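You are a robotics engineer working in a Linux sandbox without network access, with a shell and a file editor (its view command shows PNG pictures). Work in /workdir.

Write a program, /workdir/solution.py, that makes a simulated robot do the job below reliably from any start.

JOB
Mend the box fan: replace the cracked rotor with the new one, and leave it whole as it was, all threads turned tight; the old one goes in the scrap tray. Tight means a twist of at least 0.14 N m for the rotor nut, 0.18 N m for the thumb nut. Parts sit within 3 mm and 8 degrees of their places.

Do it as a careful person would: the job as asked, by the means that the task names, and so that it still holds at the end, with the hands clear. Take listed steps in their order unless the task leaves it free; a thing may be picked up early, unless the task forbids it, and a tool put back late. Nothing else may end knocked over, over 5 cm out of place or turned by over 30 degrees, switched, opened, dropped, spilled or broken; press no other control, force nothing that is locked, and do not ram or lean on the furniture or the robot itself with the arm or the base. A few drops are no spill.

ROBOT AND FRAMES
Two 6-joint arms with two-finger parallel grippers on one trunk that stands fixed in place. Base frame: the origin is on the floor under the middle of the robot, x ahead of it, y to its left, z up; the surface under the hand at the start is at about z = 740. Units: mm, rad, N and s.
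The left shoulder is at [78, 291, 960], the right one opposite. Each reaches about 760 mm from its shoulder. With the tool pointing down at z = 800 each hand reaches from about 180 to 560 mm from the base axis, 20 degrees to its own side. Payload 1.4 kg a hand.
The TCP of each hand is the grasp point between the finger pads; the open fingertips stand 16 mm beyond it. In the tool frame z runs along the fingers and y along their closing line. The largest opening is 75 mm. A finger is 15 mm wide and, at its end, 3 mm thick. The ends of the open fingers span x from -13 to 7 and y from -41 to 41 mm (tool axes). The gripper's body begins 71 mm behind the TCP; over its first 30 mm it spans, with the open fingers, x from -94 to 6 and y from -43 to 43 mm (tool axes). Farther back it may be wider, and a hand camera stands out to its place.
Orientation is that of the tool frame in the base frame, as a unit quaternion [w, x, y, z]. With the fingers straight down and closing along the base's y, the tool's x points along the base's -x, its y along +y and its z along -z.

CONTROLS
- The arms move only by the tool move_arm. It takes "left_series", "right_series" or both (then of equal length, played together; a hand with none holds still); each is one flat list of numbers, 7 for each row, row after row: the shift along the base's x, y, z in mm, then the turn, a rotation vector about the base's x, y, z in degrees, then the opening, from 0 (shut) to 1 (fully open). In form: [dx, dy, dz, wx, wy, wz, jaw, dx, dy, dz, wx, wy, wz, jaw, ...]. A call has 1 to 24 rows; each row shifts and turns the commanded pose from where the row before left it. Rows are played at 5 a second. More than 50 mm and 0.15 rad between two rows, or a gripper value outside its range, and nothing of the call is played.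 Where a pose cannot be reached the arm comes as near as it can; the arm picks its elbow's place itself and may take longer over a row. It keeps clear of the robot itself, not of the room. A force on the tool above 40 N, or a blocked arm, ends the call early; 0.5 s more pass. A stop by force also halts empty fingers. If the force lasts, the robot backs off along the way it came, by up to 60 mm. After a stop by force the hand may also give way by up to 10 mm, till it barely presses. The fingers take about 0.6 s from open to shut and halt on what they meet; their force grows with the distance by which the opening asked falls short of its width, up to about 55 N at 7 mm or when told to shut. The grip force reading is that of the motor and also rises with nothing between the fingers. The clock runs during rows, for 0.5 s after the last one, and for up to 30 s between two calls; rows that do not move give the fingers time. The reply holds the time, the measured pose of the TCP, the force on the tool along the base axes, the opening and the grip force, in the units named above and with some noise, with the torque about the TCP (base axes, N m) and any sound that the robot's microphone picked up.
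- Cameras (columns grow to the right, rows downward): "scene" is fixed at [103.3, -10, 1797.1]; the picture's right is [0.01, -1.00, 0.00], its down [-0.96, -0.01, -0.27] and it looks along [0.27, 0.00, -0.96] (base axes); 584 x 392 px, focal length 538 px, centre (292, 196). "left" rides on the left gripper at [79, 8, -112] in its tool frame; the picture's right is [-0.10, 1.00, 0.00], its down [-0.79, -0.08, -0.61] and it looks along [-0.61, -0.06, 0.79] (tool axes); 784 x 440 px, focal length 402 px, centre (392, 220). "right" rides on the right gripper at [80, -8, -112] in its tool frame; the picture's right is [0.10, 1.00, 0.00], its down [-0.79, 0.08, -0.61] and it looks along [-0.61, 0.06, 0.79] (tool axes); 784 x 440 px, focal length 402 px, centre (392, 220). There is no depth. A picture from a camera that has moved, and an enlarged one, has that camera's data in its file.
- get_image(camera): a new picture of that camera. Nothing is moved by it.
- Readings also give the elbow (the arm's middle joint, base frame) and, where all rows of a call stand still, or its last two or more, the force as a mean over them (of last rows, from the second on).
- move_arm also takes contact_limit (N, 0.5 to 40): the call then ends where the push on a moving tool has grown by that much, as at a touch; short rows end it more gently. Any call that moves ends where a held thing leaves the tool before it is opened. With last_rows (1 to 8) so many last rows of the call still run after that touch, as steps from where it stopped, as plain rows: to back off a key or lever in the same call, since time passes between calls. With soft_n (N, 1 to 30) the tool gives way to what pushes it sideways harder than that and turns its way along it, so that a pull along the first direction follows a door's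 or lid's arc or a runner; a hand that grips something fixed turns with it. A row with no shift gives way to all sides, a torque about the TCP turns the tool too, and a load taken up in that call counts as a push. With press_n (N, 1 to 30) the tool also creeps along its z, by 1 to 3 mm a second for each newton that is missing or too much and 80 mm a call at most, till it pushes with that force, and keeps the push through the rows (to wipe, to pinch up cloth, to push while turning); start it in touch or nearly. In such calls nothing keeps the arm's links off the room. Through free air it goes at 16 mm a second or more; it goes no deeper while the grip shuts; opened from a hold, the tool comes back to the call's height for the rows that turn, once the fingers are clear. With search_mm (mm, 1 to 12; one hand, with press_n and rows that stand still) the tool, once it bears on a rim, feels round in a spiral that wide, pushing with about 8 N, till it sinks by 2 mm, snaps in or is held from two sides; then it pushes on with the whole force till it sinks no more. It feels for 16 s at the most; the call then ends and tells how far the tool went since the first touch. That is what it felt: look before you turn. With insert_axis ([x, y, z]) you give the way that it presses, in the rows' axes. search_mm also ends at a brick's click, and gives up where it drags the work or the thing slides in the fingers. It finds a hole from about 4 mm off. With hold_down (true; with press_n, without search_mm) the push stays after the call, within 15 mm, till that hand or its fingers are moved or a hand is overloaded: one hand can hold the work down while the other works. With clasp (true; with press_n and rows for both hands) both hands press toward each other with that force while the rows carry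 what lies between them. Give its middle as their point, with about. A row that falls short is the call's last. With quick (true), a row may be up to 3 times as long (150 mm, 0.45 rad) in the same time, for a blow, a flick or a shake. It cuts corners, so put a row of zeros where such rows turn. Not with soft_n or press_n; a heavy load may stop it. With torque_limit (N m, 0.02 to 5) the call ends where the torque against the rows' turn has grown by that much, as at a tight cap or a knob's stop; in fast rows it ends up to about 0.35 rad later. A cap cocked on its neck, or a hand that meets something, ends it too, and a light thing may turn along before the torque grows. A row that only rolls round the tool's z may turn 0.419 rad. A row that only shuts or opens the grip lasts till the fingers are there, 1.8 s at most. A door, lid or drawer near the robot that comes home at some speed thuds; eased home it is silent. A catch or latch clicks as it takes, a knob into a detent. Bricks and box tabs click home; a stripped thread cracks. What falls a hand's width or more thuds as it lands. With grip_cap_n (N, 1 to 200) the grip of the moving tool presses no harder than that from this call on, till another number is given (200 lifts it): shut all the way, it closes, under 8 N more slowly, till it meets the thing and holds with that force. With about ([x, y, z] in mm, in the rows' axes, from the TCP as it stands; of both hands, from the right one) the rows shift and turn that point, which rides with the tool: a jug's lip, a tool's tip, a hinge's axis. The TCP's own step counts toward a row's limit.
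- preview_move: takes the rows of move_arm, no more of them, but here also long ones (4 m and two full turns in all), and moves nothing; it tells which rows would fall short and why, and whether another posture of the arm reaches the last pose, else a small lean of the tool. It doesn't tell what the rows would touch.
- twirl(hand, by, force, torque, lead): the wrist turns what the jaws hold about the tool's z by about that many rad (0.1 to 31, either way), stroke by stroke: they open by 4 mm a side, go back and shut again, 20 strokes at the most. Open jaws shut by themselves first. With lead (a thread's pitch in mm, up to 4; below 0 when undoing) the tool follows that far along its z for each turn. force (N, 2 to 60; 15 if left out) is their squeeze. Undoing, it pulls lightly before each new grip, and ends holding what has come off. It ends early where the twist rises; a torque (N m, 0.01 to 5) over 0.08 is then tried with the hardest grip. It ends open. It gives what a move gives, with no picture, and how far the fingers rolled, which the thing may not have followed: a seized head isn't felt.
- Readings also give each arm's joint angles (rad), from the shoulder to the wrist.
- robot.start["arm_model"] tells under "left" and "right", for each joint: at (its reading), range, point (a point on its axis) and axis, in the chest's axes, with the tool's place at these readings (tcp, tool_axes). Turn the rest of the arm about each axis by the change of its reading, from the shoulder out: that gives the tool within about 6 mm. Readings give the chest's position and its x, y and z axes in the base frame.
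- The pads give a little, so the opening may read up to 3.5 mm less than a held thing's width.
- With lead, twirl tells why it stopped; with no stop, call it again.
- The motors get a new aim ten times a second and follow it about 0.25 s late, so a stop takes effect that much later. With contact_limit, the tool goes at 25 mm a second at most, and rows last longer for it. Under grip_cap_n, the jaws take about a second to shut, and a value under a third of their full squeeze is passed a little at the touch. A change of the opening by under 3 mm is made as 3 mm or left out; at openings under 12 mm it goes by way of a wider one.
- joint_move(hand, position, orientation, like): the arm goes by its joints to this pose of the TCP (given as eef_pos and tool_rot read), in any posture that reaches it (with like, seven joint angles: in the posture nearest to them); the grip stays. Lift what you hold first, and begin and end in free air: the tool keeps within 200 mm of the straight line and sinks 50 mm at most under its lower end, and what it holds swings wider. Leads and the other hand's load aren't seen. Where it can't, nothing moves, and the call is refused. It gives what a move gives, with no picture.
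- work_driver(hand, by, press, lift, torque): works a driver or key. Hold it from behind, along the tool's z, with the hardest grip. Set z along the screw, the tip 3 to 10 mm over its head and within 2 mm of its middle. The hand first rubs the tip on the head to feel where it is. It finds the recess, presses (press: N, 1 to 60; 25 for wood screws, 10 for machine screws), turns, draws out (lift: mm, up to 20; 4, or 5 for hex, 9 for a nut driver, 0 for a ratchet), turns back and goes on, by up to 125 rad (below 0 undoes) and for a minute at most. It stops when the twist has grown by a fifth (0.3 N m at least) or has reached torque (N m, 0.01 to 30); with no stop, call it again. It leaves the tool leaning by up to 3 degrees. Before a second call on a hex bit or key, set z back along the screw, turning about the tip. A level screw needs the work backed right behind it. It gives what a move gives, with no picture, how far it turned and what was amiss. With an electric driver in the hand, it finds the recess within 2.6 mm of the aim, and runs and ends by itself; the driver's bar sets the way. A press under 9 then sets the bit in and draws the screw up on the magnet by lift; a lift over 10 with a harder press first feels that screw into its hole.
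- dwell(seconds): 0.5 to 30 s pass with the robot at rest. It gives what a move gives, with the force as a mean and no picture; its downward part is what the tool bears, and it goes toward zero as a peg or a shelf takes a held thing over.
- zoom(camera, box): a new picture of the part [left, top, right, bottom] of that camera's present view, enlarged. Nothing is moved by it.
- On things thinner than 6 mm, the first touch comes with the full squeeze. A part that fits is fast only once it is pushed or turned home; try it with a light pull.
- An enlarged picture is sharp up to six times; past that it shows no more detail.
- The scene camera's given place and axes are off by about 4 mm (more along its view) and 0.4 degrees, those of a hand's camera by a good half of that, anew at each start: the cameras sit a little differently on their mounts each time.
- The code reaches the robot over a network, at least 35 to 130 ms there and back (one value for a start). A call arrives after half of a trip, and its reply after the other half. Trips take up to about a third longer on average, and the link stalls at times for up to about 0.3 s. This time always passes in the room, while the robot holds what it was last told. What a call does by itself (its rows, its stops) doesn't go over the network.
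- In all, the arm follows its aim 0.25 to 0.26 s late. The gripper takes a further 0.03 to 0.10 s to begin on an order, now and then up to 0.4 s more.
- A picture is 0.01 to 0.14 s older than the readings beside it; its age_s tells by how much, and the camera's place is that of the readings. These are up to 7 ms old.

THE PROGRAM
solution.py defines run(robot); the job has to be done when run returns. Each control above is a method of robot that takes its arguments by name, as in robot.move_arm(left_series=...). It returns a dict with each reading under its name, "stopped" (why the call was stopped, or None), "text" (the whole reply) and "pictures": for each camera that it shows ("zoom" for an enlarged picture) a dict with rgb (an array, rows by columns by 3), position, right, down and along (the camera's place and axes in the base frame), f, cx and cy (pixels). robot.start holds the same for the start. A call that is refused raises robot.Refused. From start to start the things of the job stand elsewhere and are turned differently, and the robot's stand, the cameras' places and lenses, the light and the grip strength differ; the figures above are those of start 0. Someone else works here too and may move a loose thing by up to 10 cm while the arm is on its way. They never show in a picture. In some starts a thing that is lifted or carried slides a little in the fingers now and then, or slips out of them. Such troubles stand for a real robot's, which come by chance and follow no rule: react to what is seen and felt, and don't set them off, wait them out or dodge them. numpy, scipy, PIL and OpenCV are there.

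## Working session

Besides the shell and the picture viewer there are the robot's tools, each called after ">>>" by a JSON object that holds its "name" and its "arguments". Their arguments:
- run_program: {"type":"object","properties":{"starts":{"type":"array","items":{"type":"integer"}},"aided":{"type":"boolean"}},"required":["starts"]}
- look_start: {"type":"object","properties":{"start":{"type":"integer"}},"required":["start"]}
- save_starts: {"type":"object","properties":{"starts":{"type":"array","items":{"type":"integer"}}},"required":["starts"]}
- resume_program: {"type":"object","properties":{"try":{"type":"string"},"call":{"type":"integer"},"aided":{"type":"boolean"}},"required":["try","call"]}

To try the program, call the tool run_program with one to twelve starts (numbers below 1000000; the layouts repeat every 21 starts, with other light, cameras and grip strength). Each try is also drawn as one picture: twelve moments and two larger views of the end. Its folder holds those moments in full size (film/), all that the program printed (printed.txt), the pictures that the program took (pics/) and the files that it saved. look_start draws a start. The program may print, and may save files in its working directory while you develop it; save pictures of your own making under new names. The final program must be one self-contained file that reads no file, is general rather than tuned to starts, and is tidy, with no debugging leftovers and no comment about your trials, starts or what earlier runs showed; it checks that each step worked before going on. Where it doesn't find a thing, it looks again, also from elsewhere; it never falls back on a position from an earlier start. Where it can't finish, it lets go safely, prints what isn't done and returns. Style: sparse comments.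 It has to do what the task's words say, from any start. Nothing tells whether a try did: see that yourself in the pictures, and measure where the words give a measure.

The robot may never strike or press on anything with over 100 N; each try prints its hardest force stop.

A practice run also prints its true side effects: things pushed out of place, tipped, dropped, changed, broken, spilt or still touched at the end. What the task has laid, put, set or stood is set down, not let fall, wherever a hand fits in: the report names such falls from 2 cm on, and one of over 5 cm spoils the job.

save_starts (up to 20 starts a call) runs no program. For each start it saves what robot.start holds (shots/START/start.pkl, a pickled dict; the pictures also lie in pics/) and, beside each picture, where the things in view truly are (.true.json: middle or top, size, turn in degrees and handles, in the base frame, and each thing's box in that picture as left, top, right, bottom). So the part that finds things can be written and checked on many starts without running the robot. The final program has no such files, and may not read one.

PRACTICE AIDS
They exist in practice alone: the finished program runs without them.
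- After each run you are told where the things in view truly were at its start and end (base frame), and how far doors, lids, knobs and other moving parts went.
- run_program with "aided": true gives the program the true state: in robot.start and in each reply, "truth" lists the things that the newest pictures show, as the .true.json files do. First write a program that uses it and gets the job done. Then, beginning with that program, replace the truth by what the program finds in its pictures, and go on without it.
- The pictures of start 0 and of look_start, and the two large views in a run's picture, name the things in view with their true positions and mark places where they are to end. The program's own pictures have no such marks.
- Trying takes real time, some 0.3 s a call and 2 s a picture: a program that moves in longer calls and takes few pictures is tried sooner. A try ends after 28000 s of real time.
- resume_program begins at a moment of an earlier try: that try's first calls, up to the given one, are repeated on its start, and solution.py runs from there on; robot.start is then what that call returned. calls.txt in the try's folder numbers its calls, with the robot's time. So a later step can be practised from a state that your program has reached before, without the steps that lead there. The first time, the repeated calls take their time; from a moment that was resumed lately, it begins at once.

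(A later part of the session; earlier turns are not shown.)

```bash
cd /workdir && cat src/d_scene.py
```

```text
# ---------------------------------------------------------------- what stands where

LOOKOUTS = [(340, 120, 200, -15, -8), (330, 330, 200, 0, -8), (400, 400, 190, 10, 5), (400, 250, 220, -35, 0)]


def standing(point, yaw=0.0):
    return Pose(point, spin(yaw))


class Scene:
    """The fan, its parts and the bare table, as far as the hand cameras have seen them."""

    def __init__(self, robot, hands):
        self.robot, self.hands = robot, hands
        self.thumb_nuts = [ThumbNut("thumb nut", DARK, stud + 63 * UP) for stud in STUDS]
        self.guard = Guard("guard", GREEN, 60 * UP)
        self.rotor_nut = RotorNut("rotor nut", ORANGE, 43.7 * UP)
        self.old_rotor = Rotor("cracked rotor", BROWN, 22 * UP)
        self.new_rotor = Rotor("new rotor", PALE, 22 * UP, mounted=False)
        self.tray = Tray("scrap tray", RED, mounted=False)
        self.parts = [*self.thumb_nuts, self.guard, self.rotor_nut, self.old_rotor, self.new_rotor, self.tray]
        self.fan = None
        self.bare = np.zeros(GRID.shape[:2], bool)

    def seat(self, part):
        return self.fan(part.seat + UP * part.rise)

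    def held(self):
        return [hand.part for hand in self.hands if hand.part]

    def lying(self):
        return [part for part in self.parts if not (part.mounted or part.lost or part in self.held())]

    def alone(self, hand):
        for other_hand in self.hands:
            if other_hand is not hand:
                other_hand.rest()

    def lookouts(self, hands=None):
        """Visit high poses from which the whole table shows."""
        for hand in hands or self.hands:
            self.alone(hand)
            for x, y, z, yaw, pitch in LOOKOUTS:
                hand.travel(aim([x, y * hand.mirror, TABLE + z], yaw * hand.mirror, pitch))
                yield hand

    # ------------------------------------------------------------ the fan

    def fan_model(self, eye):
        return fan_edges(eye, hole=self.guard in self.lying())

    def spot_fan(self, hand):
        view = hand.look()
        for place in view.spots(GREEN, TABLE + CASE_TOP, 85, (110, 140), 3, 0.2):
            yaws = range(-90, 90, 10) if self.fan is None else self.fan.yaw + np.arange(-40, 41, 10)
            rough = align(view, fan_patches, [standing(at_height(place, TABLE), yaw) for yaw in yaws], 48)
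            fit = Fit(view, self.fan_model, rough, spread([15] * 3, [5, 5, 8]), rough.t, reaches=(12, 8, 5, 3, 2, 2))
            if fit.share > 0.65 and fit.good > 100:
                level = fit.pose.nudged(np.concatenate([np.zeros(3), np.cross(fit.pose.R[:, 2], UP)]), hand.pose.t)
                self.fan = standing(at_height(level.t, TABLE), level.yaw)
                for each in self.hands:
                    each.drift.pivot = self.fan.t
                for part in self.parts:
                    if part.mounted:
                        part.pose = standing(self.seat(part), self.fan.yaw)
                return True
        return False

    def find_fan(self):
        if not any(map(self.spot_fan, itertools.chain(self.hands, self.lookouts()))):
            raise Trouble("the fan is nowhere to be seen")

    def look(self, hand):
        """Take a picture; where the fan shows in it, correct the hand's pose by it."""
        view = hand.look()
        cov = hand.drift.advance(hand.reading, hand.joints)
        view.camera, pose = hand.camera, hand.pose
        hidden = [nut.pose(solid) for nut in self.thumb_nuts if nut.mounted for solid in nut.solids]
        rest = view.without(hidden + hand.load())
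        fit = Fit(rest, self.fan_model, self.fan, cov, pose.t)
        if fit.share < 0.82 and fit.visible > 30:
            starts = [self.fan + view.camera.R @ shift for shift in ring(3.5, 0, 6)]
            starts.append(align(rest, fan_patches, [self.fan], 80))
            fits = [Fit(rest, self.fan_model, self.fan, cov, pose.t, start) for start in starts]
            fit = max([fit, *fits], key=lambda each: each.good)
        view.shows_fan = (fit.share > 0.72 and fit.good > 35) or (fit.share > 0.5 and fit.good > 70)
        if view.shows_fan:
            hand.drift.learn(hand.reading, hand.joints, self.fan @ fit.pose.inverse() @ pose, fit.cov)
            view.camera = hand.camera
        return view

    def sight(self, hand):
        view = self.look(hand)
        if not view.shows_fan:
            raise Trouble("the fan is not where it was")
        return view

    def gauge(self, view, nut):
        """How far a nut stands over its seat, or None if it can't be made out."""
        expected = standing(self.seat(nut))
        fit = Fit(view, nut.edges, expected, spread([0.3, 0.3, 3], [0.3, 0.3, 0.1]), expected.t, reaches=(12, 6, 3, 2, 2))
        if view.shows_fan and fit.share > 0.5 and fit.good > 15:
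            return nut.rise + fit.pose.t[2] - expected.t[2]
        return None

    # ------------------------------------------------------------ loose things

    def match(self, view, part, poses, span):
        """Fit a part that stands about at one of the poses; None if it doesn't."""
        rough = align(view, part.patches, poses, span, 2 if part.radius < 20 else 4)
        starts = [standing(view.on_plane(view.project(rough.t), poses[0].t[2]), rough.yaw), poses[0]]
        cov = spread([6, 6, 2.5], [0.7, 0.7, 6 if part.period else 0.1])
        fit = max((Fit(view, part.edges, start, cov, start.t) for start in starts), key=lambda each: each.good)
        return fit if fit.share > part.enough and fit.good > 20 else None

    def candidates(self, view, part):
        if not part.lost:
            yield self.match(view, part, [standing(part.pose.t, part.pose.yaw)], 24)
        height, inner, outer = part.mark
        known = [each for each in self.lying() if each is not part and each.tint is part.tint]
        yaws = set((0 if part.pose is None else part.pose.yaw) + np.linspace(-0.5, 0.5, 9)[:8] * part.period)
        for place in view.spots(part.tint, TABLE + height, inner, outer):
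            if apart(place, self.fan.t) > 85 and all(apart(place, each.pose.t) > 20 for each in known):
                yield self.match(view, part, [standing(at_height(place, TABLE), yaw) for yaw in yaws], 40)

    def locate(self, view, part):
        """Update the pose of a loose thing from a view; returns whether it shows there."""
        for fit in self.candidates(view, part):
            if fit and np.trace(fit.cov[:2, :2]) < 25:
                part.pose, part.lost = fit.pose, False
                return True
        return False

    def overview(self):
        """A picture from the fixed camera, with the arms out of the way."""
        for hand in self.hands:
            hand.rest()
        picture = self.robot.get_image(camera="scene")["pictures"]["scene"]
        axes = np.array([picture[axis] for axis in ("right", "down", "along")])
        view = View(picture, Pose(picture["position"], rot(rotvec(axes.T))))
        rough = align(view, fan_patches, [self.fan], 24, 2)
        fit = Fit(view, self.fan_model, rough, spread([5] * 3, [0.3, 0.3, 3]), rough.t, reaches=(3, 2, 2))
        if fit.share > 0.4:
            view.camera = self.fan @ fit.pose.inverse() @ view.camera
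        return view.without([solid for hand in self.hands for solid in hand.load()])

    def search(self, part):
        part.lost = True
        if self.locate(self.overview(), part):
            return
        hands = self.hands if part.pose is None else sorted(self.hands, key=lambda hand: hand.distance(part.pose.t))
        for hand in self.lookouts(hands):
            if self.locate(self.look(hand).without(hand.load()), part):
                return
        raise Trouble(f"the {part.name} is nowhere to be seen")

    def survey(self):
        for hand in self.lookouts():
            view = self.look(hand)
            self.bare |= view.chart(BLUE, TABLE)[0] > 0.5
            for part in (self.new_rotor, self.tray):
                if part.lost:
                    self.locate(view, part)

    def inspect(self, view, hand):
        """Measure how the held part sits between the fingers; returns whether it could be made out."""
        part, grip = hand.part, hand.pose
        expected = grip @ hand.hold
        cov = spread([1.5, 0.4, 1.5], [0.5, 2, 3 if part.period else 0.1], spin(tool_yaw(grip)))
        fit = Fit(view, part.edges, expected, cov, grip.t)
        if fit.share < part.enough and part.period:
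            poses = [expected @ standing([0, 0, 0], yaw) for yaw in np.arange(-0.5, 0.5, 1 / 16) * part.period]
            expected = max(poses, key=lambda pose: Fit(view, part.edges, pose, cov, grip.t, reaches=(8, 3)).good)
            fit = Fit(view, part.edges, expected, cov, grip.t)
        if fit.share > part.enough:
            hand.hold = grip.inverse() @ fit.pose
        part.pose = grip @ hand.hold
        return fit.share > part.enough

    # ------------------------------------------------------------ room

    def room(self, but):
        """For each place of the grid, the distance to whatever isn't bare table."""
        local = np.abs(self.fan.inverse()(GRID))
        bare = cv2.morphologyEx(self.bare.astype(np.uint8), cv2.MORPH_CLOSE, np.ones((3, 3))) > 0
        bare &= (local[..., 0] > PLATE[0]) | (local[..., 1] > PLATE[1])
        for part in self.lying():
            if part is self.tray:
                bare &= np.abs(part.pose.inverse()(GRID)[..., :2]).max(-1) > part.half
            elif part is not but:
                bare &= apart(GRID, part.pose.t) > part.radius
        return CELL * cv2.distanceTransform(np.pad(bare, 1).astype(np.uint8), cv2.DIST_L2, 5)[1:-1, 1:-1]

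    def clear_for(self, grip, gap, part):
        """Whether a hand that grips the part in this pose keeps off the other things."""
        points = grip(hand_shape(gap))
        x, y, z = np.abs(self.fan.inverse()(points)).T
        hits = ((x < PLATE[0] + 4) & (y < PLATE[1] + 4) & (z < 32)) | ((np.maximum(x, y) < CASE_HALF + 10) & (z < 97))
        for each in self.lying():
            local = each.pose.inverse()(points)
            if each is self.tray:
                near = np.abs(np.abs(local[:, :2]).max(1) - each.half + 2) < 12
            else:
                near = (apart(local, 0) < each.radius + 3) & (each is not part)
            hits |= near & (local[:, 2] < each.height + 8)
        return not hits.any()

    def taken(self, view, spot, part, hand):
        """Whether something unforeseen shows where a part is to be set down."""
        known = [each.pose(solid * 1.1) for each in self.lying() for solid in each.solids]
        rest = view.without(known + [self.fan(FAN_SOLID), *hand.load(), part.pose(lathe((part.radius, 0), (part.radius, 4)))])
        match, seen = rest.chart(BLUE, TABLE)
        covered_cells = cv2.morphologyEx((seen & (match < 0.3)).astype(np.uint8), cv2.MORPH_OPEN, np.ones((5, 5))) > 0
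        return (covered_cells & (apart(GRID, spot) < part.radius + 15)).any()
```

```bash
cd /workdir && cat src/e_job.py
```

```text
# ---------------------------------------------------------------- turning nuts

PITCHES = (15, 20, 25, 30)
TOUCH = 10.0


def facing(hand, point, pitch, fan):
    """The yaw within reach at which a hand over a point of the fan sees most of it."""
    bearing = hand.bearing(point)
    best = heading(fan.t - point) if apart(fan.t, point) > 20 else bearing
    yaws = sorted(bearing + np.arange(-75, 76, 15), key=lambda yaw: abs(wrap(yaw - best)))
    return next((yaw for yaw in yaws if hand.comes_down(aim(point, yaw, pitch))), bearing)


class Turner:
    """A hand that turns one nut stroke by stroke; sense 1 undoes it, -1 does it up."""

    def __init__(self, scene, nut, sense):
        self.scene, self.nut = scene, nut
        point = scene.seat(nut) + UP * nut.grip
        options = [(hand, pitch, hand.sweep(point, pitch)) for hand in scene.hands for pitch in PITCHES]
        self.hand, self.pitch, ends = max(
            options, key=lambda o: o[2][1] - o[2][0] - 4 * o[1] - 0.1 * o[0].distance(point))
        self.start, self.end = ends[::sense]
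        self.span = abs(self.end - self.start) / 360
        if self.span < 0.1:
            raise Trouble(f"a {nut.name} is out of reach")
        self.open = nut.width + 11

    def at(self, yaw, lift=0.0):
        return aim(self.scene.seat(self.nut) + UP * (self.nut.grip + lift), yaw, self.pitch)

    def arc(self, start, end, step, feed=0.0):
        shares = np.linspace(0, 1, int(abs(end - start) / step) + 2)[1:]
        return [self.at(start + s * (end - start), s * feed) for s in shares]

    def arrive(self):
        hand, scene = self.hand, self.scene
        scene.alone(hand)
        high = CARRY_HEIGHT - self.at(0).t[2]
        first = facing(hand, self.at(0).t, self.pitch, scene.fan)
        hand.travel(self.at(first, high), self.open)
        scene.sight(hand)
        hand.go(self.at(first, 20), quick=True)
        for yaw in (self.end, self.start):
            hand.go(self.at(yaw, 20), quick=True)
            scene.look(hand)
        hand.settle(self.at(self.start, 20), 1.0)
        if hand.go(self.at(self.start), 5, contact_limit=TOUCH):
            raise Trouble(f"the fingers did not get round a {self.nut.name}")
        hand.settle(self.at(self.start), 1.0)

    def gauge(self):
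        """Correct the counted height of the nut by the one that is seen."""
        seen = self.scene.gauge(self.scene.look(self.hand), self.nut)
        if seen is not None and abs(seen - self.nut.rise) > 1.0:
            self.shift(seen - self.nut.rise)
        return seen

    def shift(self, change):
        self.nut.rise = float(np.clip(self.nut.rise + change, 0, self.nut.travel))
        self.nut.pose = standing(self.scene.seat(self.nut))

    def stroke(self, step=22, turns=None, squeeze=None, **options):
        """Shut, turn, open and go back. Returns whether the twist stopped the turn."""
        hand, nut = self.hand, self.nut
        end = self.end if turns is None else self.start + (self.end - self.start) * min(1, turns / self.span)
        feed = np.clip(nut.rise + (end - self.start) / 360, 0, nut.travel) - nut.rise
        turn = self.arc(self.start, end, step, feed)
        steps = [nut.width - (squeeze or nut.squeeze), *turn, turn[-1]]
        if not options:
            self.shift(feed)
            hand.play([*steps, self.open, *self.arc(end, self.start, 22)], quick=True)
            stopped = False
        else:
            stopped = hand.play(steps, quick=True, **options)
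            end = self.start + wrap(tool_yaw(hand.pose) - (self.start + end) / 2) + (end - self.start) / 2
            self.shift((end - self.start) / 360)
            hand.play([hand.pose, self.open, *self.arc(end, self.start, 22)], quick=True)
        hand.catch_up(0.3)
        return stopped


# ---------------------------------------------------------------- the job

class Job:
    def __init__(self, robot):
        self.hands = [Hand(robot, "left"), Hand(robot, "right")]
        self.scene = Scene(robot, self.hands)

    def steps(self):
        scene = self.scene
        steps = [("look over the table", self.prepare, None)]
        for part in (*scene.thumb_nuts, scene.guard, scene.rotor_nut):
            steps.append((f"take off a {part.name}", self.take_off, part))
        steps.append(("lay the cracked rotor in the scrap tray", self.scrap, scene.old_rotor))
        for part in (scene.new_rotor, scene.rotor_nut, scene.guard, *(scene.thumb_nuts[k] for k in (0, 2, 1, 3))):
            steps.append((f"fit a {part.name}", self.put_on, part))
        return steps

    def prepare(self, _):
        for hand in self.hands:
            hand.calibrate()
        self.scene.find_fan()
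        for hand in self.hands:
            self.scene.look(hand)
        self.scene.survey()

    def holder(self, part):
        return next((hand for hand in self.hands if hand.part is part), None)

    # ------------------------------------------------------------ planning

    def stances(self, point):
        """Hands and pitches that reach a point, the easiest first."""
        options = [(hand, pitch) for hand in self.hands for pitch in PITCHES
                   if hand.comes_down(aim(point, hand.bearing(point), pitch))]
        return sorted(options, key=lambda o: o[0].distance(point) + 8 * o[1])

    def yaw_for(self, hand, pitch, point, part, yaws=None):
        """A yaw at which a hand can come down on a point of the table, or None."""
        if yaws is None:
            yaws = hand.bearing(point) + np.array([0, 20, -20, 40, -40, 60, -60, 80, -80, 100, -100])
        for yaw in yaws:
            goal = aim(point, yaw, pitch)
            if (abs(wrap(yaw - hand.bearing(point))) <= 100 and hand.comes_down(goal)
                    and (part.mounted or self.scene.clear_for(goal, part.width + 24, part))):
                return yaw
        return None

    def grip_yaw(self, hand, pitch, part):
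        yaws = None
        if part.mounted and part is not self.scene.guard:
            return facing(hand, part.pose(UP * part.grip), pitch, self.scene.fan)
        if part is self.scene.guard:
            slant = wrap(hand.bearing(self.scene.fan.t) - self.scene.fan.yaw - 45, 90)
            usual = part.pose.yaw + hand.bearing(self.scene.fan.t) - self.scene.fan.yaw - slant
            yaws = [usual + quarter + off for off in (0, 20, -20) for quarter in (0, 90, -90, 180)]
        return self.yaw_for(hand, pitch, part.pose(UP * part.grip), part, yaws)

    def free_spot(self, part, stances):
        """A bare place for a part that all the stances can reach, with the yaw for the first; or None."""
        room, fan = self.scene.room(part), self.scene.fan.t
        cost = (apart(GRID, self.scene.seat(part)) - 3 * np.minimum(room - part.radius, 45)
                + 3 * np.maximum(GRID[..., 0] - fan[0] - 40, 0) + 3 * np.maximum(300 - GRID[..., 0], 0))
        for hand, _ in stances:
            cost += 2 * np.maximum(np.abs(hand.distance(GRID) - 350) - 80, 0)
        cost[room < part.radius + part.margin] = np.inf
        loose = copy.copy(part)
        loose.mounted = False
        for _ in range(12):
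            if np.isfinite(cost.min()):
                spot = GRID[np.unravel_index(cost.argmin(), cost.shape)] + UP * TABLE
                yaws = [self.yaw_for(hand, pitch, spot + UP * part.grip, loose) for hand, pitch in stances]
                if None not in yaws:
                    return spot, yaws[0]
                cost[apart(GRID, spot) < 30] = np.inf
        return None

    # ------------------------------------------------------------ picking and placing

    def pick(self, part, hand, pitch, yaw):
        scene = self.scene

        def over(height):
            return aim(part.pose(UP * part.grip) + UP * height, yaw, pitch)

        def refresh():
            if part.mounted:
                return scene.sight(hand)
            before = part.pose.t
            if not scene.locate(scene.look(hand), part):
                part.lost = True
            if part.lost or apart(before, part.pose.t) > 25:
                raise Trouble(f"the {part.name} is not where it was")

        scene.alone(hand)
        gap = part.width + (11 if part.mounted else 24)
        if apart(hand.pose.t, part.pose.t) > 4 or hand.pose.t[2] > over(10).t[2]:
            hand.travel(over(max(50, CARRY_HEIGHT - over(0).t[2]) if part.mounted else 50), gap)
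            refresh()
            hand.go(over(22))
            refresh()
            hand.settle(over(22), 1.0)
            if hand.go(over(0), 5, contact_limit=TOUCH):
                raise Trouble(f"the fingers did not get round the {part.name}")
        else:
            hand.go(over(0), quick=True)
        refresh()
        hand.settle(over(0))
        hand.play([part.width - part.squeeze] * 2)
        if not hand.grips(part):
            raise Trouble(f"the fingers missed the {part.name}")
        grip = hand.pose
        across = grip.R[:, 1]
        hand.part, hand.pitch = part, pitch
        hand.hold = grip.inverse() @ (part.pose + across * (across @ (grip.t - part.pose(UP * part.grip))))
        if part.mounted:
            self.draw_off(hand)
        else:
            hand.go(grip + UP * 25)
            self.check_hold(hand, scene.look(hand))

    def draw_off(self, hand):
        """Lift a part off the fan, after a short pull has shown that the case doesn't come along."""
        part, grip = hand.part, hand.pose
        fast = hand.go(grip + UP * 6, 3, contact_limit=1.5 * TOUCH)
        view = self.scene.look(hand)
        fast = fast or (part.travel and (not view.shows_fan or hand.pose.t[2] < grip.t[2] + 2))
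        if fast or hand.go(grip + UP * (part.stem + 6), 5, contact_limit=1.5 * TOUCH):
            hand.go(grip)
            hand.let_go()
            part.rise = max(0, part.rise - 0.5)
            raise Trouble(f"the {part.name} is still fast")
        part.mounted = False
        self.check_hold(hand, self.scene.sight(hand))

    def check_hold(self, hand, view):
        if not hand.grips(hand.part):
            raise Trouble(f"the {hand.part.name} slipped out of the fingers")
        self.scene.inspect(view, hand)

    def carrying(self, hand, point, yaw):
        """The pose of the grip that holds its part upright on a point."""
        grip = hand.hold.inverse()
        return standing(point, yaw - tool_yaw(grip)) @ grip

    def set_down(self, hand, spot, yaw):
        part = hand.part
        hand.go(self.carrying(hand, spot + UP * 12, yaw))
        self.check_hold(hand, self.scene.look(hand))
        hand.catch_up(1)
        touched = hand.go(self.carrying(hand, spot - UP * 10, yaw), 3, contact_limit=TOUCH)
        pose = hand.pose @ hand.hold
        if touched and pose.t[2] > spot[2] + 9:
            raise Trouble(f"something is in the way of the {part.name}")
        part.pose = standing(pose.t, pose.yaw)
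        hand.let_go()

    def park(self, hand, others=()):
        scene, part = self.scene, hand.part
        place = self.free_spot(part, [(hand, hand.pitch), *others])
        if not place:
            raise Trouble(f"there is no room for the {part.name}")
        spot, yaw = place
        hand.travel(self.carrying(hand, at_height(spot, TABLE + 55), yaw))
        view = scene.look(hand)
        self.check_hold(hand, view)
        if scene.taken(view, spot, part, hand):
            scene.bare &= apart(GRID, spot) > part.radius + 10
            raise Trouble(f"the place for the {part.name} is taken")
        self.set_down(hand, spot, yaw)

    def insert(self, hand):
        scene, part = self.scene, hand.part
        part.rise = part.travel
        seat = scene.seat(part)
        yaw = facing(hand, seat + UP * part.grip, hand.pitch, scene.fan)

        def over(height, offset=0.0):
            askew = wrap(yaw - tool_yaw(hand.hold.inverse()) - scene.fan.yaw, 90) if part is scene.guard else 0
            return self.carrying(hand, seat + UP * height + spin(yaw)[:, 0] * offset, yaw - askew)

        hand.travel(Pose(at_height(over(0).t, CARRY_HEIGHT), over(0).R))
        self.check_hold(hand, scene.sight(hand))
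        for offset in (0, 0, 1.5, -1.5, 3, -3):
            hand.go(over(part.stem + 4, offset))
            for _ in range(4):
                self.check_hold(hand, scene.sight(hand))
                if hand.settle(over(part.stem + 4, offset), 0.5):
                    break
            hand.go(over(-2, offset), 4, contact_limit=TOUCH)
            self.check_hold(hand, scene.sight(hand))
            if part.pose.t[2] < seat[2] + 2.5:
                part.mounted, part.pose = True, standing(seat, part.pose.yaw)
                hand.let_go()
                return
        raise Trouble(f"the {part.name} does not go on")

    # ------------------------------------------------------------ steps

    def loosen(self, nut):
        turner = Turner(self.scene, nut, 1)
        turner.arrive()
        for count in range(int(3 * nut.travel / turner.span)):
            if nut.rise < nut.travel:
                turner.stroke(squeeze=None if nut.rise else 7)
                if count % 3 == 2:
                    turner.gauge()
            else:
                for _ in range(round(0.6 / turner.span)):
                    turner.stroke()
                turner.gauge()
                if nut.rise == nut.travel:
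                    return turner.hand, turner.pitch
        raise Trouble(f"a {nut.name} does not come loose")

    def tighten(self, nut):
        turner = Turner(self.scene, nut, -1)
        turner.arrive()
        limit, squeeze = nut.twist + 0.14, None
        for count in range(int(3 * nut.travel / turner.span)):
            if nut.rise > turner.span + 0.6:
                turner.stroke()
                if count % 3 == 1:
                    turner.gauge()
            elif turner.stroke(10, None, squeeze, torque_limit=limit):
                turner.gauge()
                if nut.rise < 1 and turner.stroke(4, 0.1, squeeze, torque_limit=limit):
                    return
            elif turner.gauge() is not None and nut.rise == 0 and count > nut.travel / turner.span + 1:
                squeeze = 8
        raise Trouble(f"a {nut.name} does not get tight")

    def take_out(self, part, wanted):
        """Have a hand hold a part of the fan, in a stance that suits what comes next."""
        if part.mounted:
            stances = self.stances(part.pose(UP * part.grip))
            if part.travel:
                stances.insert(0, self.loosen(part))
        else:
            if part.lost:
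                self.scene.search(part)
            stances = self.stances(part.pose(UP * part.grip))
        options = [(hand, pitch, self.grip_yaw(hand, pitch, part)) for hand, pitch in stances]
        options = [option for option in options if option[2] is not None]
        if not options:
            raise Trouble(f"the {part.name} is out of reach")
        self.pick(part, *next((option for option in options if wanted(*option[:2])), options[0]))

    def take_off(self, part):
        if not self.holder(part):
            self.take_out(part, lambda hand, pitch: self.free_spot(part, [(hand, pitch)]))
        self.park(self.holder(part))

    def bring(self, part, point):
        """Have the part in a hand that reaches a point, passing it over the table if need be."""
        stances = self.stances(point + UP * part.grip)
        for _ in range(2):
            if not self.holder(part):
                self.take_out(part, lambda *stance: stance in stances)
            hand = self.holder(part)
            if (hand, hand.pitch) in stances:
                return hand
            self.park(hand, stances[:1])
        raise Trouble(f"the {part.name} can't be brought to its place")

    def watch_tray(self, hand):
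        """Look at the tray from where a held rotor leaves its near rim in view."""
        tray = self.scene.tray
        before, yaw = tray.pose.t, hand.bearing(tray.pose.t)
        hand.travel(aim(at_height(before, TABLE + 135) - 70 * spin(yaw)[:, 0], yaw, 0))
        view = self.scene.look(hand)
        if hand.part:
            self.check_hold(hand, view)
        tray.lost = not self.scene.locate(view.without(hand.load()), tray)
        if tray.lost or apart(before, tray.pose.t) > 25:
            raise Trouble("the scrap tray is not where it was")
        return view

    def scrap(self, rotor):
        scene, tray = self.scene, self.scene.tray
        if tray.lost:
            scene.search(tray)
        hand = self.bring(rotor, tray.pose.t)
        self.watch_tray(hand)
        spot = tray.pose(UP * tray.floor)
        yaw = hand.bearing(spot)
        hand.travel(self.carrying(hand, spot + UP * 60, yaw))
        view = scene.look(hand)
        self.check_hold(hand, view)
        fit = scene.match(view.without(hand.load()), tray, [tray.pose], 24)
        if not fit or apart(fit.pose.t, spot) > 12:
            raise Trouble("the scrap tray has shifted")
        self.set_down(hand, spot, yaw)
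        rotor.lost = not scene.locate(self.watch_tray(hand), rotor)
        if rotor.lost or np.abs(tray.pose.inverse()(rotor.pose.t)).max() > tray.half - rotor.radius:
            raise Trouble("the cracked rotor does not lie in the tray")

    def put_on(self, part):
        if not part.mounted:
            self.insert(self.bring(part, self.scene.fan(part.seat)))
        if part.travel:
            self.tighten(part)

    def recover(self):
        """After trouble: note what has left the fingers, and get the hands into free air."""
        for hand in self.hands:
            hand.play([hand.asked_gap])
            if hand.part and (hand.part.mounted or not hand.grips(hand.part)):
                hand.part.lost = not hand.part.mounted
                hand.part = None
            if not hand.part and hand.asked_gap < FULL_GAP:
                hand.play([hand.pose, min(FULL_GAP, hand.gap + 10)])
            hand.rise()

    def attempt(self, action, part):
        for count in range(6):
            try:
                if count:
                    self.recover()
                action(part)
                return True
            except (Trouble, self.scene.robot.Refused) as trouble:
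                print("Trouble:", trouble)
        return False

    def withdraw(self, _):
        self.recover()
        for hand in self.hands:
            if hand.part:
                self.park(hand)
            hand.rest()


def run(robot):
    job = Job(robot)
    steps = job.steps()
    while steps and job.attempt(*steps[0][1:]):
        steps.pop(0)
    job.attempt(job.withdraw, None)
    print("Not done: " + "; ".join(step[0] for step in steps) if steps else "The fan is mended.")
```

```bash
cd /workdir && cat build.sh hooks.py ed.py dev.py tr.sh; ls runs | tail -20; ls
```

```text
#!/bin/bash
# build.sh clean | build.sh dev ["extra python"]
cd /workdir
cat src/a_core.py src/b_models.py src/c_arm.py src/d_scene.py src/e_job.py > solution.py
if [ "$1" != clean ]; then cat hooks.py >> solution.py; echo "$2" >> solution.py; fi
python -c "import solution" && wc -l solution.py


# ================================================================ dev hooks
import pickle, time, traceback, os
np.set_printoptions(precision=1, suppress=True, linewidth=200)
RESUME = None
STOP_AFTER = None
class _D: calls = 0; truth = []; t = 0; log = []; job = None; fits = []; step = -1; t0 = time.time(); last = None; states = {}
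def _say(*a):
    with open('trace.txt', 'a') as f: print('%4d %6.1f' % (_D.calls, _D.t), *a, file=f)
class _Proxy:
    def __init__(s, r): s.r = r; s.start = r.start; s.Refused = r.Refused
    def __getattr__(s, name):
        f = getattr(s.r, name)
        def call(**kw):
            r = f(**kw); _D.calls += 1; _D.t = r.get('t', _D.t); _D.last = r
            if 'truth' in r and name != 'move_arm': _D.truth = r['truth']
            if name == 'move_arm':
                side = 'left' if 'left_series' in kw else 'right'
                ex = [l for l in r['text'].split('\n') if l and not l.startswith(('left_', 'right_', 't:', 'chest')) and 'joints allow' not in l]
                rows = np.reshape(kw[side + '_series'], (-1, 7))
                _say('   mv', side[0], len(rows), rows[:, :6].sum(0), 'jaw %.0f' % (rows[-1, 6] * 75), {k: v for k, v in kw.items() if 'series' not in k} or '', 'F', np.array(r[side + '_wrist_force']), 'Tz', r[side + '_wrist_torque'][2], 'gap', r[side + '_opening'], r[side + '_grasp_force'], ex or '')
            return r
        return call
def _true(part, near):
    case = [t for t in _D.truth if t['name'] == 'box fan case']
    if case: _D.case = case[0]
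    if not hasattr(_D, 'case'): return None
    c = np.array(_D.case['centre']) * [1, 1, 0]
    name = {'guard': 'wire guard'}.get(part.name, part.name)
    T = [t for t in _D.truth if t['name'] == name and 'centre' in t]
    if not T: return None
    t = min(T, key=lambda t: np.linalg.norm(np.array(t['centre']) - c - [0, 0, TABLE] - near))
    return np.array(t['centre']) - c - [0, 0, TABLE], t['yaw'], t['tilt']
def _cmp(part):
    fan = _D.job.scene.fan; p = fan.inverse() @ part.pose; mid = p(UP * part.height / 2); t = _true(part, mid)
    return '%s at %s yaw %.1f tilt %.1f' % (part.name, p.t, p.yaw, p.tilt) + (' | est-true %s yaw %s tilt %s' % (mid - t[0], t[1], t[2]) if t else '')
def _pp(p): return None if p is None else (p.t, p.R)
_Fit0 = Fit.__init__
def _fit(s, view, model, *a, **k):
    _Fit0(s, view, model, *a, **k); _D.fits.append(s)
Fit.__init__ = _fit
def _fs(): r = ' '.join('%d/%d' % (f.good, f.visible) for f in _D.fits[-3:]); _D.fits = []; return r
_look0 = Scene.look
def _look(s, hand):
    before = hand.pose; _D.fits = []
    v = _look0(s, hand); st = before.step_to(hand.pose, before.t)
    _say('look', hand.side[0], 'at', s.fan.inverse()(hand.pose.t), 'yaw %.0f' % tool_yaw(hand.pose), v.shows_fan, _fs(), 'innov', st[:3], np.degrees(st[3:]))
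    _D.log.append(dict(call=_D.calls, side=hand.side, camera=_pp(v.camera), pose=_pp(hand.pose), before=_pp(before), reading=_pp(hand.reading), joints=hand.joints, mount=_pp(hand.mount), gap=hand.gap, gain=v.gain, truth=_D.truth, fan=_pp(s.fan), shows=v.shows_fan, step=_D.step,
                       part=None if not hand.part else s.parts.index(hand.part), hold=_pp(hand.hold), parts=[(_pp(p.pose), p.mounted, p.lost, p.rise) for p in s.parts]))
    return v
Scene.look = _look
_loc0 = Scene.locate
def _loc(s, view, part):
    r = _loc0(s, view, part); _say('  locate', r, _fs(), _cmp(part) if part.pose is not None else part.name); _D.log and _D.log[-1].setdefault('locate', (s.parts.index(part), _pp(part.pose), r)); return r
Scene.locate = _loc
_ins0 = Scene.inspect
def _ins(s, view, hand):
    r = _ins0(s, view, hand); h = standing([0, 0, 0], tool_yaw(hand.pose)).inverse() @ Pose(R=hand.pose.R) @ hand.hold
    _say('  inspect', r, _fs(), 'hold', h(UP * hand.part.grip), np.degrees(h.R[:2, 2]), _cmp(hand.part)); _D.log[-1]['inspect'] = (s.parts.index(hand.part), _pp(hand.part.pose), r); return r
Scene.inspect = _ins
_g0 = Scene.gauge
def _g(s, view, nut):
    r = _g0(s, view, nut); t = _true(nut, nut.seat)
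    _say('  gauge', r if r is None else round(r, 2), 'count %.2f' % nut.rise, _fs(), 'true', t); _D.log[-1]['gauge'] = (s.parts.index(nut), nut.rise, r); return r
Scene.gauge = _g
def _wrap(cls, name):
    f = getattr(cls, name)
    def g(s, *a, **k):
        _say('>>', name, *[getattr(x, 'name', None) or getattr(x, 'side', None) or (np.round(x, 1) if isinstance(x, (float, int, np.ndarray)) else '') for x in a])
        try: return f(s, *a, **k)
        except Trouble as e:
            if not hasattr(e, 'said'): e.said = 1; _say('!! TROUBLE', e); print('  [call %d, t %.0f, step %d]' % (_D.calls, _D.t, _D.step), end=' ')
            raise
    g.__name__ = name; setattr(cls, name, g)
for _n in [n for n in ('pick', 'draw_off', 'set_down', 'park', 'insert', 'loosen', 'tighten', 'scrap', 'recover', 'take_off', 'put_on', 'prepare', 'right', 'finish') if hasattr(Job, n)]: _wrap(Job, _n)
_wrap(Scene, 'search')
_lg0 = Hand.let_go
def _lg(s):
    p = s.part; _lg0(s); _say('  let go', p.name, _D.job.scene.fan.inverse()(p.pose.t))
Hand.let_go = _lg
def _enc(x):
    S = _D.job.scene
    if isinstance(x, Pose): return ('@pose', x.t, x.R)
    if isinstance(x, Part): return ('@part', S.parts.index(x))
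    return x
def _dec(x):
    if isinstance(x, tuple) and x and isinstance(x[0], str) and x[0] == '@pose': return Pose(x[1], x[2])
    if isinstance(x, tuple) and x and isinstance(x[0], str) and x[0] == '@part': return _D.job.scene.parts[x[1]]
    return x
def _objs():
    J = _D.job
    return [J.scene, *J.scene.parts, *J.hands, *[h.drift for h in J.hands]]
def _state():
    ok = (int, float, bool, np.ndarray, np.floating, np.bool_, Pose, type(None))
    return pickle.dumps([{k: _enc(v) for k, v in o.__dict__.items() if isinstance(v, ok) or k == 'part'} for o in _objs()])
def _dump():
    pickle.dump(_D.log, open('log.pkl', 'wb'))
_att0 = Job.attempt
def _att(s, action, part):
    _D.step += 1
    if RESUME and _D.step < _D.first and action.__name__ != 'withdraw': return True
    if STOP_AFTER is not None and _D.step > STOP_AFTER and action.__name__ != 'withdraw': return False
    _say('==== step', _D.step, action.__name__, part and part.name, 'real %.0f' % (time.time() - _D.t0))
    _dump()
    def act(p):
        pickle.dump(dict(step=_D.step, state=_state(), case=getattr(_D, 'case', None), start=_D.start), open('state_%d.pkl' % _D.calls, 'wb'))
        return action(p)
    return _att0(s, act, part)
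Job.attempt = _att
_job0 = Job.__init__
def _job(s, robot):
    _D.job = s
    if RESUME:
        st = pickle.load(open('/workdir/runs/%s/state_%d.pkl' % RESUME, 'rb')); now = robot.start; robot.start = _D.start = st['start']
        _job0(s, robot)
        for o, d in zip(_objs(), pickle.loads(st['state'])): o.__dict__.update({k: _dec(v) for k, v in d.items()})
        _D.first, _D.calls = st['step'], RESUME[1]
        if st['case']: _D.case = st['case']
    else:
        _D.start = dict(robot.start); _D.start['pictures'] = {c: {k: v for k, v in p.items() if k != 'rgb'} for c, p in robot.start['pictures'].items()}; _job0(s, robot)
Job.__init__ = _job
_run0 = run
def run(robot):
    try: _run0(_Proxy(robot))
    except Exception: _say(traceback.format_exc()); print(traceback.format_exc()[-600:])
    finally: _dump(); print('calls', _D.calls, 't', _D.t, 'real %.0f' % (time.time() - _D.t0))
c='src/c_arm.py'; d='src/d_scene.py'; e='src/e_job.py'; b='src/b_models.py'; a='src/a_core.py'; h='hooks.py'
def sub(f,x,y,n=1):
    s=open(f).read(); assert s.count(x)>=1,(f,x); open(f,'w').write(s.replace(x,y) if n==0 else s.replace(x,y,n))
def between(f,x,z,y):
    s=open(f).read(); i=s.index(x); j=s.index(z,i+1); open(f,'w').write(s[:i]+y+s[j:])
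import sys,pickle,glob,json,os
import numpy as np,cv2
from PIL import Image
for _f in ('a_core','b_models','c_arm','d_scene','e_job'):
    if os.path.exists('/workdir/src/%s.py'%_f): exec(compile(open('/workdir/src/%s.py'%_f).read(),'/workdir/src/%s.py'%_f,'exec'))
np.set_printoptions(precision=2,suppress=True,linewidth=170)
def save(ims,out='view/a.png',cols=2,scale=1):
    ims=[cv2.resize(i,None,fx=scale,fy=scale,interpolation=cv2.INTER_AREA if scale<1 else cv2.INTER_CUBIC) if scale!=1 else i for i in ims]
    h=max(i.shape[0] for i in ims);w=max(i.shape[1] for i in ims)
    W=np.zeros((h*((len(ims)+cols-1)//cols),w*cols,3),np.uint8)
    for k,i in enumerate(ims): W[(k//cols)*h:(k//cols)*h+i.shape[0],(k%cols)*w:(k%cols)*w+i.shape[1]]=i
    Image.fromarray(W).save(out)
def dots(im,uv,col,sc=1,r=1):
    for u in np.atleast_2d(uv):
        if np.all(np.abs(u)<1e4): cv2.circle(im,(int(((u[0]+.5)*sc-.5)*16),int(((u[1]+.5)*sc-.5)*16)),int(r*16),col,-1,cv2.LINE_AA,4)
def big(rgb,sc): return cv2.resize(rgb,None,fx=sc,fy=sc,interpolation=cv2.INTER_CUBIC)
def oldlog(n): return pickle.load(open(glob.glob('/workdir/runs/%s*/log.pkl'%n)[0],'rb'))
def oldview(l):
    v=View(l['pic'],Pose(l['vp'],l['vR']),l['gain']); v.raw=l['pic']['rgb']
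    if 'mask_fingers' in globals(): mask_fingers(v,Pose(*l['mount']),l['open'],1 if l['side']=='left' else -1)
    v.tool=v.camera@Pose(*l['mount']).inverse()
    return v
def overlay(v,model,pose,sc=1,crop=None):
    im=big(v.raw,sc); E=model(pose.inverse()(v.camera.t)); uv=v.project(pose(E.point)); vis=v.sample(v.clear,uv)>0.99
    goal,n,s=find_edges(v,E,pose,2); ok=(s>7)&(np.linalg.norm(goal-uv,axis=1)<1)
    dots(im,uv[vis&~ok],(255,0,0),sc,1); dots(im,uv[vis&ok],(0,255,0),sc,1)
    if crop:
        c=(v.project(pose(E.point.mean(0)))*sc).astype(int); im=np.pad(im,((crop,crop),(crop,crop),(0,0))); c=np.clip(c,0,[v.raw.shape[1]*sc,v.raw.shape[0]*sc]); im=im[c[1]:c[1]+2*crop,c[0]:c[0]+2*crop]
    return im
def runlog(name): return pickle.load(open('/workdir/runs/%s/log.pkl'%name,'rb'))
def P(x): return None if x is None else Pose(*x)
def runview(name,l):
    calls=[int(x.split()[0]) for x in open('/workdir/runs/%s/calls.txt'%name) if 'get_image' in x]
    files=sorted([x[:-4] for x in glob.glob('/workdir/runs/%s/pics/*.png'%name) if not os.path.basename(x).startswith('000')],key=lambda x:int(os.path.basename(x).split('_')[0]))
    f=files[calls.index(l['call'])-len(calls)]; pic=json.load(open(f+'.json')); pic['rgb']=np.array(Image.open(f+'.png').convert('RGB'))
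    v=View(pic,P(l['camera']),l['gain']); v.raw=pic['rgb']; v.pic=pic; mask_fingers(v,P(l['mount']),l['gap'],1 if l['side']=='left' else -1); v.shows_fan=l['shows']; return v
def mkscene(l):
    S=Scene(None,[]); S.fan=P(l['fan'])
    for p,(pose,m,lost,rise) in zip(S.parts,l['parts']): p.pose,p.mounted,p.lost,p.rise=P(pose),m,lost,rise
    return S
def show(name,calls,cols=2,scale=1,out='view/a.png'):
    L={l['call']:l for l in runlog(name)}; ims=[]
    for c in calls:
        l=L[c]; v=runview(name,l); S=mkscene(l)
        v.raw=overlay(v,S.fan_model,S.fan)
        for k in ('locate','inspect'):
            if k in l and l[k][1] is not None: v.raw=overlay(v,S.parts[l[k][0]].edges,P(l[k][1]))
        cv2.putText(v.raw,str(c),(5,20),0,0.7,(255,255,0),2); ims.append(v.raw)
    save(ims,out,cols,scale); return ims
#!/bin/bash
# tr.sh run a b [grep -v pattern]
awk -v a=$2 -v b=$3 '$1>=a&&$1<=b' /workdir/runs/$1/trace.txt | grep -vE "${4:-NOTHING}" | sed -e "s/'quick': True/q/" -e "s/'contact_limit'/cl/" -e 's/ Tz [-0-9.]*//' -e 's/ (\(left\|right\) hand)//' -e 's/  */ /g' | cut -c1-${W:-170}
020_start4
020_start8
021_start0
021_start8
022_start0
023_start0
023_start1
023_start11
023_start15
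023_start4
023_start8
024_start21
024_start22
024_start23
024_start25
024_start28
024_start29
024_start32
024_start33
025_start25
ba.py
blade.py
build.sh
dev.py
dims.py
ed.py
exp1.py
fanfit.py
fing.pkl
fing.py
hooks.py
kin.py
mont.py
old
pics
reach.py
runs
shots
solution.py
src
start0
t1.py
t2.py
t3.py
t4.py
t5.py
t6.py
t7.py
t8.py
t9.py
tr.sh
view
```

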